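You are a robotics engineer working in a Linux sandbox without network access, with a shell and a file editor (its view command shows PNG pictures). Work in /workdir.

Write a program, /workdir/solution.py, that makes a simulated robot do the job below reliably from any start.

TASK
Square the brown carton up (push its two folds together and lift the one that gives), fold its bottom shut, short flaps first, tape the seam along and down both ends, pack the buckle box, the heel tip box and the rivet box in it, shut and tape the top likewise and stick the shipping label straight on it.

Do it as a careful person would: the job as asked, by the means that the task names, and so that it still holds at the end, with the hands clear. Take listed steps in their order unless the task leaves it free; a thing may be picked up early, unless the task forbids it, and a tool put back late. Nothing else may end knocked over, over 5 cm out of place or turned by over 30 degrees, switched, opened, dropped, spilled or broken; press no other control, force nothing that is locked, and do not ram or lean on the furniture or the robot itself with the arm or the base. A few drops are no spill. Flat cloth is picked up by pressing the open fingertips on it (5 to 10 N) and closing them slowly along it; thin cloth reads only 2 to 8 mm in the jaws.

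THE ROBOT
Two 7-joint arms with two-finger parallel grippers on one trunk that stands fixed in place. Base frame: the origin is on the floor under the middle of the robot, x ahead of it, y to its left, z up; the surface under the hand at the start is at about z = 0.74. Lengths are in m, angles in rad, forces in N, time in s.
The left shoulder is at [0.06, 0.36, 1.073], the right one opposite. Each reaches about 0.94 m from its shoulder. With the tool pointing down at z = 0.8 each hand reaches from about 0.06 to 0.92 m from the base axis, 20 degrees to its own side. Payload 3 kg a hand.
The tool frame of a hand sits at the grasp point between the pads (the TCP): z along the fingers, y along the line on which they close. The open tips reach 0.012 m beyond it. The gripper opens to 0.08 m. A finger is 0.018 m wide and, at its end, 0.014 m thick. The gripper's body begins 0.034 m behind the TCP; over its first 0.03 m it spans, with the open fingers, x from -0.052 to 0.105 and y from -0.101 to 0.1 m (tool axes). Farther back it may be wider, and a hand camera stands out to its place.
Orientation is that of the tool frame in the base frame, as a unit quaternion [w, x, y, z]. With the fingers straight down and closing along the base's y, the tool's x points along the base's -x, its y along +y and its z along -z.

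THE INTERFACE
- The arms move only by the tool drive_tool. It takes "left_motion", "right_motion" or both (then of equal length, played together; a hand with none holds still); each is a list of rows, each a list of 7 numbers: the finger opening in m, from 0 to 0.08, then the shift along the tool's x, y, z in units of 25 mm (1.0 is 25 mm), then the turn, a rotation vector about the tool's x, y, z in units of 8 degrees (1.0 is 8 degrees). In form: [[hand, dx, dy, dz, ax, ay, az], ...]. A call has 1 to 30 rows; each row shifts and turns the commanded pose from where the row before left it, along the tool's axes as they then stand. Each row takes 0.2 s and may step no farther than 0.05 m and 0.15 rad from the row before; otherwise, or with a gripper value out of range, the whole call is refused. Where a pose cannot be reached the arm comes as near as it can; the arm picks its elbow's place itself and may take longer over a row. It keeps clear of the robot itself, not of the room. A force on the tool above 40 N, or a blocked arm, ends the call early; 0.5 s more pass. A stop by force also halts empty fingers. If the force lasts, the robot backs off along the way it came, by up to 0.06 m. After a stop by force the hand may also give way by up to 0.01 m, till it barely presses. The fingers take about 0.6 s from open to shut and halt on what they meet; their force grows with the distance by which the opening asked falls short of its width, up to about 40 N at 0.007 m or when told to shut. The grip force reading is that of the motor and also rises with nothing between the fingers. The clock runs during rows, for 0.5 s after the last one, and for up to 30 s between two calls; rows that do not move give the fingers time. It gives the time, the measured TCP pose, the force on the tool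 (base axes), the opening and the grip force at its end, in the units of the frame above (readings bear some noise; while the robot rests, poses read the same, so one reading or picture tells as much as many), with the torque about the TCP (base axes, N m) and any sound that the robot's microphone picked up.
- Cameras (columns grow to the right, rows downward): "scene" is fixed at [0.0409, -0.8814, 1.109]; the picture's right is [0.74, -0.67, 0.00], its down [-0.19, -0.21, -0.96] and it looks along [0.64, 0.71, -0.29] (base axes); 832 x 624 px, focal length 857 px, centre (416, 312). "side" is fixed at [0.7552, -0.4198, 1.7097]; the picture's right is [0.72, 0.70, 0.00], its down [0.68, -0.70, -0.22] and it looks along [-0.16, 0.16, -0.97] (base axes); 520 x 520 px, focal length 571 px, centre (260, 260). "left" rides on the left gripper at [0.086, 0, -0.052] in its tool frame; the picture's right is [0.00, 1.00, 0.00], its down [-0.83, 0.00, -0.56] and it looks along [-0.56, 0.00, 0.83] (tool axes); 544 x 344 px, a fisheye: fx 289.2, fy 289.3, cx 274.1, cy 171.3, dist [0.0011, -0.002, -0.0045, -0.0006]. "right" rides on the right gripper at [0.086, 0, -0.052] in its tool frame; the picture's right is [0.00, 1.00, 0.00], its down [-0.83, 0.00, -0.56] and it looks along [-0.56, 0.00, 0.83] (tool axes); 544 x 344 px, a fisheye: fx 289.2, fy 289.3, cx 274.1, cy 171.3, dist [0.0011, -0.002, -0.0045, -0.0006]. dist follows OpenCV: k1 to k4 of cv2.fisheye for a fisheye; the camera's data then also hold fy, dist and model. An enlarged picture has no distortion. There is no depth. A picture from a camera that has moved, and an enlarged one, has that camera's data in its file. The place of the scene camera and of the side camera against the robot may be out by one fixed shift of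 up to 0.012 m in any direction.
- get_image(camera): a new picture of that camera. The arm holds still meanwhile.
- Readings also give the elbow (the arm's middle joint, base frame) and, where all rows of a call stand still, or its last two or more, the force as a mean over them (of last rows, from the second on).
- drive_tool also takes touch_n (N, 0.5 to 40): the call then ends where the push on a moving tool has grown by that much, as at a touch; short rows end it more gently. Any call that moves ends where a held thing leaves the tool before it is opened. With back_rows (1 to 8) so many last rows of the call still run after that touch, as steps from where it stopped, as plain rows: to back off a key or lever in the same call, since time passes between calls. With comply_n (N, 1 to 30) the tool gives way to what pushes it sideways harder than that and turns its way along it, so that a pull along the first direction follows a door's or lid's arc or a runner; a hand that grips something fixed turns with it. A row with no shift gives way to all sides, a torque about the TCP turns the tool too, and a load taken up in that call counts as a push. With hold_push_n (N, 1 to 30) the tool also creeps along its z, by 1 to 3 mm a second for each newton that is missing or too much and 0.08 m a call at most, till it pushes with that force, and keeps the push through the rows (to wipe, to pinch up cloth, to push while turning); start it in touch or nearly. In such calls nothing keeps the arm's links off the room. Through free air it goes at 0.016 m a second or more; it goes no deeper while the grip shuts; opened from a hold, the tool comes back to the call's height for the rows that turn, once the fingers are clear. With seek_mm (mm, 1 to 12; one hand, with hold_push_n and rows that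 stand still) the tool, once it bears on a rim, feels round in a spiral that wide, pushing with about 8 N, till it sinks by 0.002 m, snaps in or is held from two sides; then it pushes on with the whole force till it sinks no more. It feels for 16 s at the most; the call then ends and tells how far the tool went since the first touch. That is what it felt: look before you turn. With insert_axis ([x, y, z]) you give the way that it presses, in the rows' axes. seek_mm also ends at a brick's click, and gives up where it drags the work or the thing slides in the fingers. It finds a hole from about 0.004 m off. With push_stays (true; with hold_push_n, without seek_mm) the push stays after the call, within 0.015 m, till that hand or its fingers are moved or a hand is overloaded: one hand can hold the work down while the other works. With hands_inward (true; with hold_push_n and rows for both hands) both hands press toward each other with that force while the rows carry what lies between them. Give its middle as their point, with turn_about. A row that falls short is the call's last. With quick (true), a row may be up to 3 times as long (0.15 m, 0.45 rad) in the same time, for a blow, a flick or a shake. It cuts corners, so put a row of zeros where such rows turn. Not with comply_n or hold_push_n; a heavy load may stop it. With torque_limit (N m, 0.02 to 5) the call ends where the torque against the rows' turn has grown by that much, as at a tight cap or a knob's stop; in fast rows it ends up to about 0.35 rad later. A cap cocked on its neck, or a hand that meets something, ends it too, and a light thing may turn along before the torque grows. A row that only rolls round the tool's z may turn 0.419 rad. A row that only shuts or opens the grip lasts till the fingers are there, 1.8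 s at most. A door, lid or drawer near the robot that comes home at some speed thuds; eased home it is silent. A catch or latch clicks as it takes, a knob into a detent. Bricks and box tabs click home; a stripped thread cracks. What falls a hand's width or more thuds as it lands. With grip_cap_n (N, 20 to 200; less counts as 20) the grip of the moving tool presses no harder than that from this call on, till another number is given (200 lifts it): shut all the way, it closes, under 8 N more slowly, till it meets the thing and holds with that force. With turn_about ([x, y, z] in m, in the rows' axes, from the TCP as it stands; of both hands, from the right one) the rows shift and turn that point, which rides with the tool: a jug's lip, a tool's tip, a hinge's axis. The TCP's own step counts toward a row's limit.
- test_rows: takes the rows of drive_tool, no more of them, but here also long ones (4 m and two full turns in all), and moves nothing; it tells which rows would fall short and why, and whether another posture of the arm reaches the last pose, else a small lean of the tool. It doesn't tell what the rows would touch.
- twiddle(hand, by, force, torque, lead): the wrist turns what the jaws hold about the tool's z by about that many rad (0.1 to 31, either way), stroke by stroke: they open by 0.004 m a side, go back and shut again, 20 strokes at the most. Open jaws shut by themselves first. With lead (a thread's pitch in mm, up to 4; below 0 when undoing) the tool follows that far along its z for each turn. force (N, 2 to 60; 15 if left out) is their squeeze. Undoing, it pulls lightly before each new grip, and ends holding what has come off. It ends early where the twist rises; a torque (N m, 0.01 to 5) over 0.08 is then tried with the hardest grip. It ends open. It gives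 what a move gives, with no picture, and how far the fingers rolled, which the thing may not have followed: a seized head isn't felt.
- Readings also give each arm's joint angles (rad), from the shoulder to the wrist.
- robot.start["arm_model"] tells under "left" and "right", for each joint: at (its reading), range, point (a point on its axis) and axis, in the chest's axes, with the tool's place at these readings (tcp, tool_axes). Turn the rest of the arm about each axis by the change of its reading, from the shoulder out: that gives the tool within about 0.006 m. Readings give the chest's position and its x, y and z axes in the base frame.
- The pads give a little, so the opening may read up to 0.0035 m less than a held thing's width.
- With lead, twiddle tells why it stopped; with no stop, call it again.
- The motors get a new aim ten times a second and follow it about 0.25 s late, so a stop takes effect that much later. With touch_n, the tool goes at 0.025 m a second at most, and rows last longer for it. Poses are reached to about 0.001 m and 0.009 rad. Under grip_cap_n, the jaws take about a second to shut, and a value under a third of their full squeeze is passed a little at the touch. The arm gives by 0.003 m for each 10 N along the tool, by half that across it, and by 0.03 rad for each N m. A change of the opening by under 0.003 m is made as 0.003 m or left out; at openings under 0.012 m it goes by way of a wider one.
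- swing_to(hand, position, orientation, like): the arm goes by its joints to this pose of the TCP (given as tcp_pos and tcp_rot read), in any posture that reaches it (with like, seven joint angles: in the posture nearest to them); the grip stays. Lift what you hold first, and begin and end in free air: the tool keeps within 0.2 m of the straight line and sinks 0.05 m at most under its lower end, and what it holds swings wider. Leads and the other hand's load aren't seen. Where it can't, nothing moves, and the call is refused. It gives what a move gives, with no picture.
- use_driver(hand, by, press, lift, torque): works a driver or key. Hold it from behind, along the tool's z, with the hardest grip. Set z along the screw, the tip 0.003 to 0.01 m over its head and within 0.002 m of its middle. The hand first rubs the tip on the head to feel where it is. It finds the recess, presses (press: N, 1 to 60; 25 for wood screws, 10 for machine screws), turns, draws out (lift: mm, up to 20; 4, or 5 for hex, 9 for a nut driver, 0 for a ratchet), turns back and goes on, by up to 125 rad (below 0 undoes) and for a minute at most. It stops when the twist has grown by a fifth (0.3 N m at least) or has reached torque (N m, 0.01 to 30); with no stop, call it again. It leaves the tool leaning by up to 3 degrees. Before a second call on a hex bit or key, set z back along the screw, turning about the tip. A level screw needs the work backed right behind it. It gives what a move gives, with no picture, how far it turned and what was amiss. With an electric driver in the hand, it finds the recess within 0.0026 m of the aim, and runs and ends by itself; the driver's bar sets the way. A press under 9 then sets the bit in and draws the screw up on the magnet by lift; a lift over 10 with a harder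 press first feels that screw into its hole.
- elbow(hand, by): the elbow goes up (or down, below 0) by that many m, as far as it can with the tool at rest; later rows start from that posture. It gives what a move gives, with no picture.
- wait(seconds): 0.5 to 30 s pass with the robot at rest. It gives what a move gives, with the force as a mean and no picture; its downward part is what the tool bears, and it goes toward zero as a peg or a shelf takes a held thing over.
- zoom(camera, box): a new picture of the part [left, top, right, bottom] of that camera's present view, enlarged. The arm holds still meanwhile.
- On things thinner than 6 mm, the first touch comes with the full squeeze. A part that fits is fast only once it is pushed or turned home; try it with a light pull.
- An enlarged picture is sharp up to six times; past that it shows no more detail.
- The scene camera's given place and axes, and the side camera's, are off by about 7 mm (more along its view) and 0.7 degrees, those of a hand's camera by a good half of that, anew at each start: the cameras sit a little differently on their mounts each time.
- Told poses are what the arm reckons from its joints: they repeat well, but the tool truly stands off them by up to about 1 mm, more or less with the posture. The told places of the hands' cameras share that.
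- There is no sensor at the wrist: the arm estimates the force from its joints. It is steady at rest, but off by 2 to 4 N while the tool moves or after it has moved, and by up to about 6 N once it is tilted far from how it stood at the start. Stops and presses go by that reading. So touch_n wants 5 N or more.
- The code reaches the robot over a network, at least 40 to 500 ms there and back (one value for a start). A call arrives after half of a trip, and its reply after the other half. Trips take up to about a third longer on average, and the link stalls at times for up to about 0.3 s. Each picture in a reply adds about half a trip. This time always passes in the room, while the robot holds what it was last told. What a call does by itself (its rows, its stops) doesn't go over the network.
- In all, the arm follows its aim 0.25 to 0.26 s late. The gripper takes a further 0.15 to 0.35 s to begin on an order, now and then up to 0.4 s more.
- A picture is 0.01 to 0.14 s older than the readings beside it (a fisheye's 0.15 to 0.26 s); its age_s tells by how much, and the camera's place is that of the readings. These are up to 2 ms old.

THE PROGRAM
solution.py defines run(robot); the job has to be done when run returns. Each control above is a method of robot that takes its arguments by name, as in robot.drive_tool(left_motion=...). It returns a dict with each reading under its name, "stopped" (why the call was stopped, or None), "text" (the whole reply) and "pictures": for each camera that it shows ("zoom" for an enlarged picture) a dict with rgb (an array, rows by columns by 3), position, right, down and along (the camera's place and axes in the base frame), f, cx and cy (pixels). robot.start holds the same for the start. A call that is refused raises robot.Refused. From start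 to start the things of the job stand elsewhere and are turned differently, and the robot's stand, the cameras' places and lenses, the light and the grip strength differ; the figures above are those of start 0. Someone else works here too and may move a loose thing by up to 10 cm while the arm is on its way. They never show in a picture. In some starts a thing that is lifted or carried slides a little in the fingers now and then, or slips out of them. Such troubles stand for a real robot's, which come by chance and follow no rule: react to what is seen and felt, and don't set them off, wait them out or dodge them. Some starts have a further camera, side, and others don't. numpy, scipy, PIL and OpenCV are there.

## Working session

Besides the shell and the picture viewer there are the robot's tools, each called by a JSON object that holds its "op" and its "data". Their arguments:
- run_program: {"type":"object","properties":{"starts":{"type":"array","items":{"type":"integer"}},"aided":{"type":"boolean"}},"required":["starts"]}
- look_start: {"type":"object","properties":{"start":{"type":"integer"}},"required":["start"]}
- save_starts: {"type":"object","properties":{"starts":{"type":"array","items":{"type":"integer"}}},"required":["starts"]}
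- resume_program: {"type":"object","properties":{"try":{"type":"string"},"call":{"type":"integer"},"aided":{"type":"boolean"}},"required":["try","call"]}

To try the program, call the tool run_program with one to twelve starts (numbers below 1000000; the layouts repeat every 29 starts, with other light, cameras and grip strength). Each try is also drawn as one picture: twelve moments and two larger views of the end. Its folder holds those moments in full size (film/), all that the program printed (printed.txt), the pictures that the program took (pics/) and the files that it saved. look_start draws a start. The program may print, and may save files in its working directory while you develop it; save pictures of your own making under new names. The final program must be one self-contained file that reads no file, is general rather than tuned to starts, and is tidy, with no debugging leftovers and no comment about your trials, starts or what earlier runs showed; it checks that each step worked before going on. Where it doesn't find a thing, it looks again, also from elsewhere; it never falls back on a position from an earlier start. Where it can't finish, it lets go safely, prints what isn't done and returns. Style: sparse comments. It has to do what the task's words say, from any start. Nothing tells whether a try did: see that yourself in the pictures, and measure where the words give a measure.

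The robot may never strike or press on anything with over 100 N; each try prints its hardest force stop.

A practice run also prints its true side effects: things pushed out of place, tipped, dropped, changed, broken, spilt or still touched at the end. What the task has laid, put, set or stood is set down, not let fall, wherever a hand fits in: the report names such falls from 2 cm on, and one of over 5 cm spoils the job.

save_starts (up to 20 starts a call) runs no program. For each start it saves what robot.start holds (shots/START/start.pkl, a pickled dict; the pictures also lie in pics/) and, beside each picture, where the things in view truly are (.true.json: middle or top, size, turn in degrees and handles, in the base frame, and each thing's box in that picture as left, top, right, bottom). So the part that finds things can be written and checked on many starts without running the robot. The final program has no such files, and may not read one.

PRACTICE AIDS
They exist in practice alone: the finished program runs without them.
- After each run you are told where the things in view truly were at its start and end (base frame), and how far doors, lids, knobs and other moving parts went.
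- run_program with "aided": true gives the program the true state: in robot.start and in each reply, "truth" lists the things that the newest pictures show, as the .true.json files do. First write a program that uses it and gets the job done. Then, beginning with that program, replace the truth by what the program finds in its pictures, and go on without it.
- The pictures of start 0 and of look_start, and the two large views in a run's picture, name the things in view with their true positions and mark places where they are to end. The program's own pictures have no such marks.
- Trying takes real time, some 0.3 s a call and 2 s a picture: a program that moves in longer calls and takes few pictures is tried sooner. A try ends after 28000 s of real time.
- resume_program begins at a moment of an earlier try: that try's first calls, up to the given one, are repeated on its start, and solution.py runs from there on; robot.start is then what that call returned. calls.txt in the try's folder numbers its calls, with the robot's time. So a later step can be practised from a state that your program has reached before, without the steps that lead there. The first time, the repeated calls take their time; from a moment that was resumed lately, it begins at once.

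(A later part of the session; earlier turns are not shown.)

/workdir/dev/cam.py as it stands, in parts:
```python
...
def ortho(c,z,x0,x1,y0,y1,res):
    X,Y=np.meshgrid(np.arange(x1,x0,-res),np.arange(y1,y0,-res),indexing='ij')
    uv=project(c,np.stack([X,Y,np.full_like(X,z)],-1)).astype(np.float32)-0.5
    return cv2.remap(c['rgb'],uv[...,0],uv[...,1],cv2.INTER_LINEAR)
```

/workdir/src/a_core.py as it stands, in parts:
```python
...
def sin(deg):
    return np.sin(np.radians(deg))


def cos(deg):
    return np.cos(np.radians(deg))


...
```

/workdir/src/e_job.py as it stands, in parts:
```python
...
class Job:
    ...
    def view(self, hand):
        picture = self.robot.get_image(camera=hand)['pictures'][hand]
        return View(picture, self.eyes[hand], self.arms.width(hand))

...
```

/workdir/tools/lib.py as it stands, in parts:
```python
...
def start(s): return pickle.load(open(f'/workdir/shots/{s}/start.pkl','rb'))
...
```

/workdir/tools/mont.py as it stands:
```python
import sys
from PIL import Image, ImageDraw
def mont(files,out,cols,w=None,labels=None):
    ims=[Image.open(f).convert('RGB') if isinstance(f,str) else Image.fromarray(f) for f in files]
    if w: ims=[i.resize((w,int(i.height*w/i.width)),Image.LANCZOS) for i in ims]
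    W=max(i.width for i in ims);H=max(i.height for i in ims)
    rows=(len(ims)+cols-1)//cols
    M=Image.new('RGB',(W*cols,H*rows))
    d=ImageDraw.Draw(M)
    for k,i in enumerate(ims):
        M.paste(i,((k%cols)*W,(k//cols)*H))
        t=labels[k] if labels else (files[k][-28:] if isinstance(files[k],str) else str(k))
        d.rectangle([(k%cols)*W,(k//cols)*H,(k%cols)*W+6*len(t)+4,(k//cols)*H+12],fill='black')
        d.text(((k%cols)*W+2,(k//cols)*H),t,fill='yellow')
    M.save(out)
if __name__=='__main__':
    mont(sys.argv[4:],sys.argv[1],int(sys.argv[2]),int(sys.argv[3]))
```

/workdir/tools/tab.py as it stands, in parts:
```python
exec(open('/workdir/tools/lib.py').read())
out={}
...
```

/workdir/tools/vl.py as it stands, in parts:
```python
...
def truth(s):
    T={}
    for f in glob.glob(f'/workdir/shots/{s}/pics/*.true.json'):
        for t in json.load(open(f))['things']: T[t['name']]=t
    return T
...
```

```bash
cd /workdir; python3 - <<'E'
exec(open('tools/vl.py').read())
T=truth(0)
for k,v in T.items(): print(k,{a:b for a,b in v.items() if a not in('name','box')})
E
python3 tools/mont.py v/m.png 2 700 shots/13/pics/000_scene.png shots/13/pics/000_side.png shots/4/pics/000_scene.png shots/4/pics/000_side.png
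```

```text
brown carton {'centre': [0.55, -0.288, 0.742], 'size': [0.21, 0.096, 0.004], 'yaw': -98.0, 'tilt': 0, 'foot_top_z': [0.74, 0.743]}
buckle box {'centre': [0.436, 0.031, 0.766], 'size': [0.1, 0.052, 0.036], 'yaw': 101.0, 'tilt': 0, 'foot_top_z': [0.748, 0.784]}
brown carton inside {'top': [0.509, -0.282, 0.818], 'size': [0.198, 0.138], 'yaw': -98.0}
heel tip box {'centre': [0.522, 0.048, 0.767], 'size': [0.11, 0.048, 0.038], 'yaw': 101.0, 'tilt': 0, 'foot_top_z': [0.748, 0.786]}
rivet box {'centre': [0.604, 0.064, 0.764], 'size': [0.07, 0.045, 0.032], 'yaw': 101.0, 'tilt': 0, 'foot_top_z': [0.748, 0.78]}
shipping label {'centre': [0.722, -0.034, 0.815], 'size': [0.06, 0.09, 0.0], 'yaw': -91.0, 'tilt': 0, 'foot_top_z': [0.814, 0.816]}
brown carton front bottom flap {'centre': [0.465, -0.275, 0.742], 'handles': [[0.44, -0.238, 0.742]], 'moves': 'turns', 'axis': [0.14, 0.99, 0.0], 'pivot': [0.503, -0.281, 0.742], 'now': 0.0, 'shut_open': [90.0, 0.0]}
brown carton left bottom flap {'centre': [0.473, -0.246, 0.748], 'handles': [[0.44, -0.266, 0.749]], 'moves': 'turns', 'axis': [-0.14, -0.99, 0.03], 'pivot': [0.511, -0.252, 0.748], 'now': 0.0, 'shut_open': [90.0, 0.0]}
brown carton back bottom flap {'centre': [0.444, -0.424, 0.751], 'handles': [[0.409, -0.453, 0.751]], 'moves': 'turns', 'axis': [-0.14, -0.99, 0.0], 'pivot': [0.482, -0.429, 0.751], 'now': 0.0, 'shut_open': [90.0, 0.0]}
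brown carton right bottom flap {'centre': [0.443, -0.454, 0.744], 'handles': [[0.417, -0.426, 0.744]], 'moves': 'turns', 'axis': [0.14, 0.99, -0.03], 'pivot': [0.481, -0.46, 0.744], 'now': -0.0, 'shut_open': [90.0, 0.0]}
brown carton left wall {'centre': [0.555, -0.258, 0.748], 'moves': 'turns', 'axis': [-0.99, 0.14, 0.0], 'pivot': [0.544, -0.332, 0.749], 'now': 2.0, 'shut_open': [90.0, 0.0]}
brown carton back wall {'centre': [0.529, -0.436, 0.751], 'moves': 'turns', 'axis': [-0.99, 0.14, 0.0], 'pivot': [0.514, -0.54, 0.749], 'now': 178.0, 'shut_open': [90.0, 0.0]}
brown carton right wall {'centre': [0.525, -0.466, 0.744], 'moves': 'turns', 'axis': [-0.99, 0.14, 0.0], 'pivot': [0.535, -0.392, 0.743], 'now': 2.0, 'shut_open': [90.0, 0.0]}
order board {'centre': [0.521, 0.038, 0.744], 'size': [0.24, 0.15, 0.008], 'yaw': 11.0, 'tilt': 0, 'foot_top_z': [0.74, 0.748]}
brown carton left top flap {'centre': [0.636, -0.269, 0.748], 'handles': [[0.666, -0.274, 0.748]], 'moves': 'turns', 'axis': [0.14, 0.99, -0.03], 'pivot': [0.598, -0.264, 0.748], 'now': 0.0, 'shut_open': [90.0, 0.0]}
brown carton front top flap {'centre': [0.636, -0.3, 0.742], 'handles': [[0.665, -0.304, 0.742]], 'moves': 'turns', 'axis': [-0.14, -0.99, 0.0], 'pivot': [0.598, -0.294, 0.742], 'now': 0.0, 'shut_open': [90.0, 0.0]}
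```

View /workdir/v/m.png

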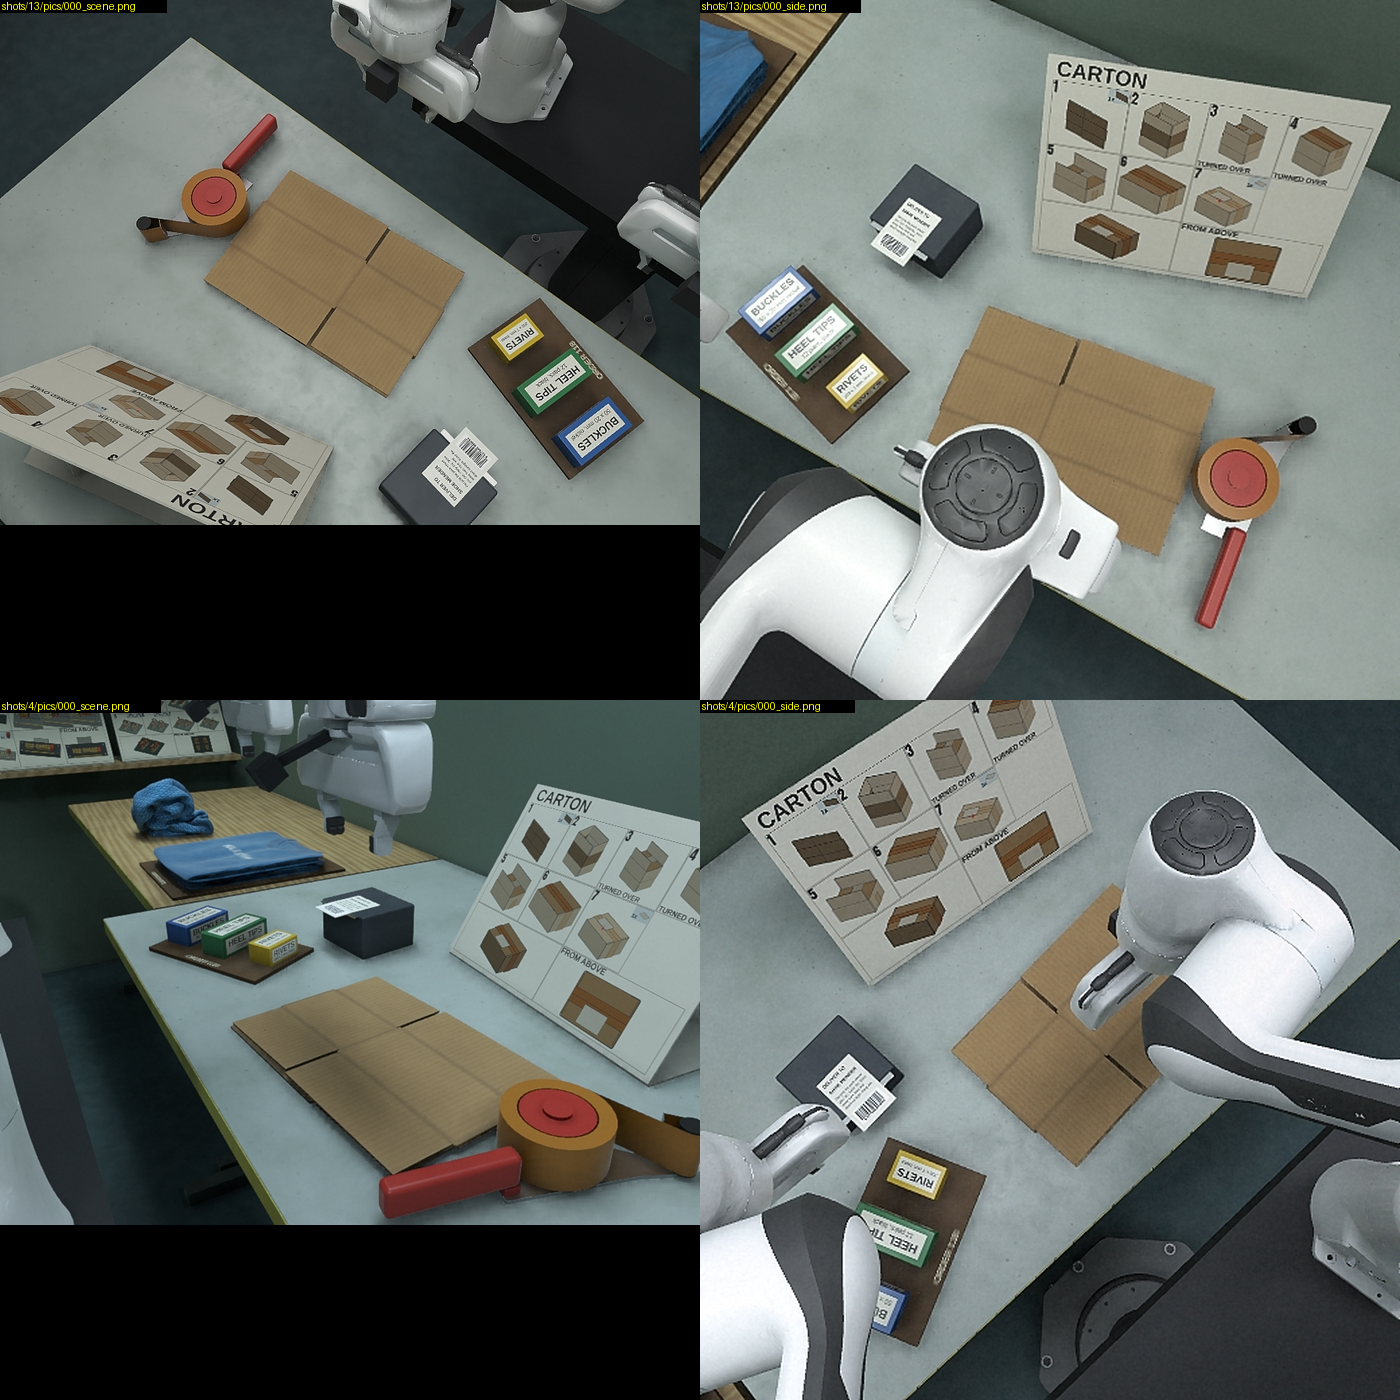

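```bash
cd /workdir; cat > /tmp/o.py <<'E'
exec(open('/workdir/tools/lib.py').read())
ims=[]
for s in (4,8,15,16,0,23):
    S=start(s); c=S['pictures']['side']
    im=ortho(c,0.74,0.25,1.05,-1.0,0.3,0.002).copy()
    for x in np.arange(0.3,1.05,0.1): i=int((1.05-x)/0.002); im[i,::4]=(255,0,0); cv2.putText(im,f'{x:.1f}',(0,i),0,0.4,(255,255,0))
    for y in np.arange(-0.9,0.3,0.1): j=int((0.3-y)/0.002); im[::4,j]=(255,0,0); cv2.putText(im,f'{y:.1f}',(j,395),0,0.35,(255,255,0))
    cv2.putText(im,str(s),(30,20),0,0.7,(255,255,0)); ims.append(im)
Image.fromarray(np.vstack([np.hstack(ims[i:i+2]) for i in (0,2,4)])).save('/workdir/v/m.png')
E
python3 /tmp/o.py
```

```text
(no output)
```

View /workdir/v/m.png

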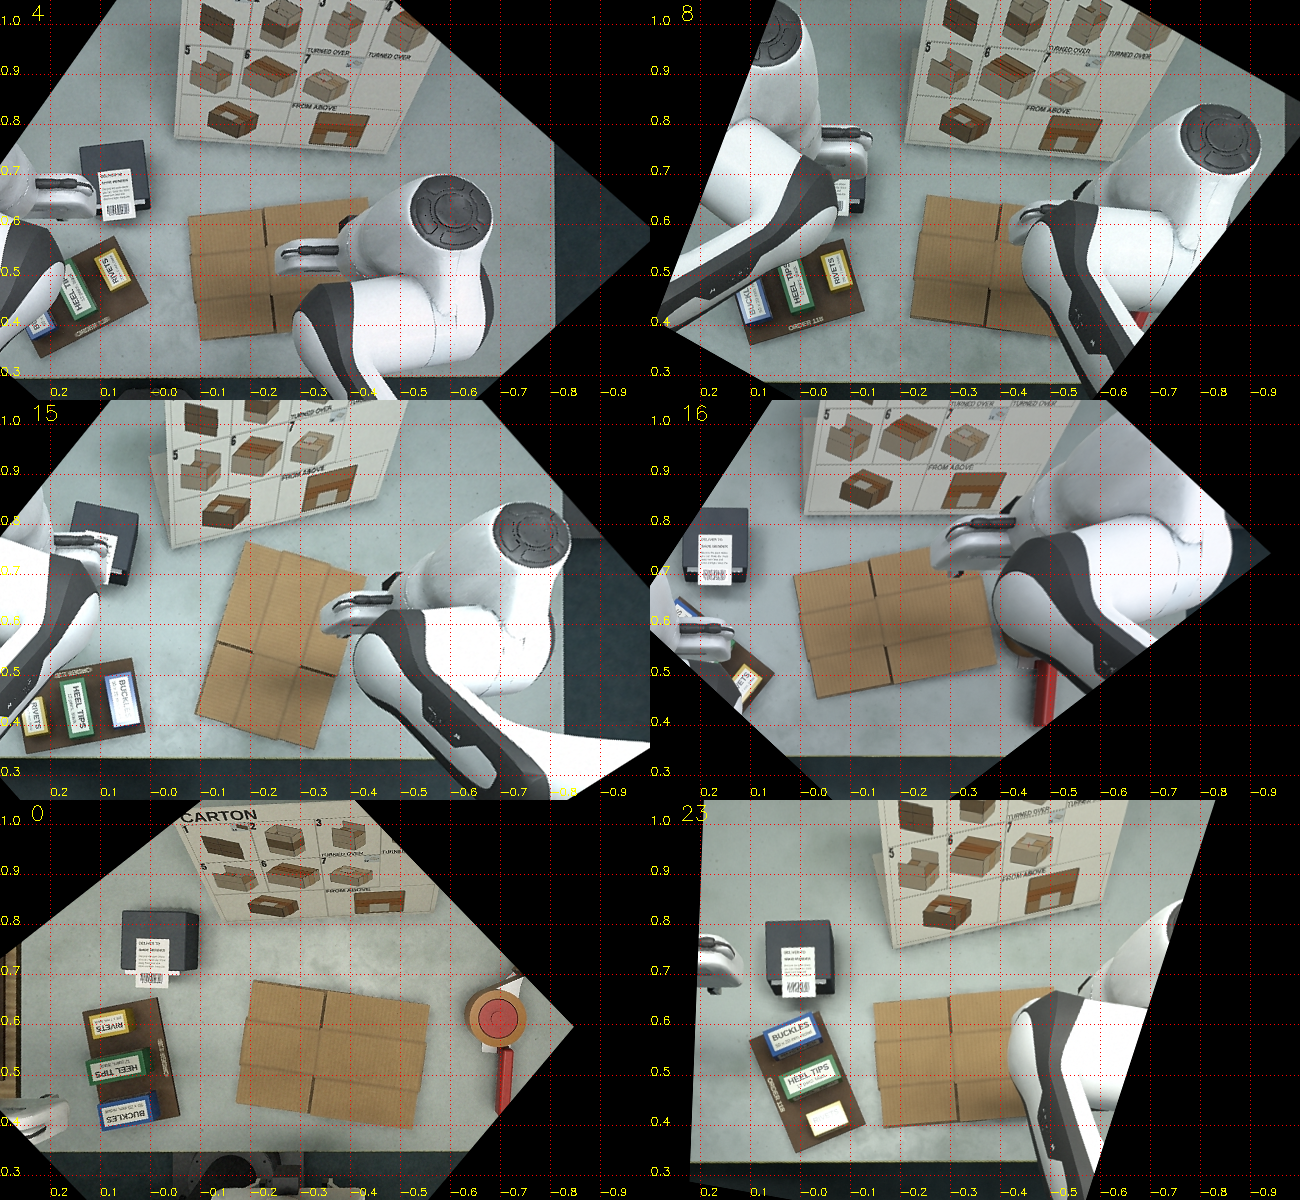

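```bash
cd /workdir; cat > /tmp/c.py <<'E'
import numpy as np
def C(al):
    a=np.radians(al+10); t=np.array([np.sin(a),np.cos(a)]); u=np.array([np.cos(a),-np.sin(a)])
    return 1.85*np.outer(t,t)+0.35*np.outer(u,u)
r=12
# surface of roller centre near the near corner (corner at origin): s<0 top, 0..19 arc, >19 wall
S=np.linspace(-40,70,2201)
def surf(s):
    ph=np.clip(s/r,0,np.pi/2); n=np.array([-np.sin(ph),np.cos(ph)]); p=r*n+np.array([-min(s,0),-max(s-r*np.pi/2,0)]); return p,n
P=np.array([surf(s)[0] for s in S]); N=np.array([surf(s)[1] for s in S])
def sim(path,err,al=42):
    K=np.linalg.inv(C(al)); i=0; out=[]
    pts=np.vstack([np.linspace(a,b,30) for a,b in zip(path,path[1:])])+err
    for c in pts:
        d=P-c; E=np.einsum('ij,jk,ik->i',d,K,d)
        while i+1<len(S) and E[i+1]<E[i]: i+=1
        while i>0 and E[i-1]<E[i]: i-=1
        out.append((S[i],(K@d[i])@N[i]))
    return np.array(out)
def cmd(s,F,al=42): p,n=surf(s); return p-C(al)@n*F
for name,prof in dict(a=[(-20,7),(-2,6),(5,5),(10,4),(15,3),(20,3),(26,5),(40,5.5)],b=[(-20,7),(-2,6),(5,5),(10,4.5),(15,4.5),(20,4.5),(26,5),(40,5.5)],c=[(-20,7),(-2,6),(6,4),(12,2),(19,2),(24,5),(40,5.5)]).items():
    path=[cmd(*q) for q in prof]; print(name,np.round(path,1).tolist())
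    for ex in(-3,0,3,4.5):
        row=''
        for ez in(-2,0,2):
            o=sim(path,np.array([ex,ez])); good=[s for s,F in o if F>3]; gap=np.diff(sorted(good+[-20,o[-1,0]])).max()
            row+=f' | end {o[-1,0]:4.0f} maxF {o[:,1].max():4.1f} gap {gap:4.1f}'
        print(ex,row)
E
python3 /tmp/c.py
```

```text
a [[14.9, 5.6], [-2.4, 6.5], [-5.6, 8.2], [-7.0, 7.8], [-8.4, 5.0], [-8.2, 1.0], [-5.6, -3.5], [-5.0, -17.1]]
-3  | end   40 maxF  9.2 gap 19.5 | end   38 maxF  7.4 gap 20.5 | end   36 maxF  4.8 gap 24.8
0  | end   42 maxF  9.2 gap 10.6 | end   40 maxF  7.0 gap  1.4 | end   38 maxF  5.5 gap 10.8
3  | end  -23 maxF 33.9 gap  0.7 | end  -21 maxF 31.7 gap  0.6 | end  -20 maxF 29.6 gap  0.6
4.5  | end  -24 maxF 33.9 gap  0.7 | end  -23 maxF 31.7 gap  0.6 | end  -21 maxF 29.6 gap  0.7
b [[14.9, 5.6], [-2.4, 6.5], [-5.6, 8.2], [-6.8, 7.7], [-6.9, 5.6], [-6.2, 2.1], [-5.6, -3.5], [-5.0, -17.1]]
-3  | end   40 maxF  9.2 gap 19.5 | end   38 maxF  7.4 gap 20.5 | end   36 maxF  4.8 gap 24.8
0  | end   42 maxF  9.2 gap 10.7 | end   40 maxF  7.0 gap  0.7 | end   38 maxF  5.5 gap  5.4
3  | end  -23 maxF 33.9 gap  0.7 | end  -21 maxF 31.7 gap  0.6 | end  -20 maxF 29.6 gap  0.6
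4.5  | end  -24 maxF 33.9 gap  0.7 | end  -23 maxF 31.7 gap  0.6 | end  -21 maxF 29.6 gap  0.7
c [[14.9, 5.6], [-2.4, 6.5], [-5.9, 8.7], [-8.7, 6.7], [-9.4, 1.3], [-5.6, -1.5], [-5.0, -17.1]]
-3  | end   40 maxF  9.2 gap 20.1 | end   38 maxF  7.6 gap 21.2 | end   36 maxF  4.8 gap 25.4
0  | end   42 maxF  9.2 gap  9.6 | end   40 maxF  7.0 gap  9.8 | end   38 maxF  5.5 gap 16.0
3  | end  -23 maxF 33.9 gap  0.7 | end  -21 maxF 31.7 gap  0.6 | end   40 maxF  7.8 gap  6.8
4.5  | end  -24 maxF 33.9 gap  0.7 | end  -23 maxF 31.7 gap  0.6 | end  -21 maxF 29.6 gap  0.7
```

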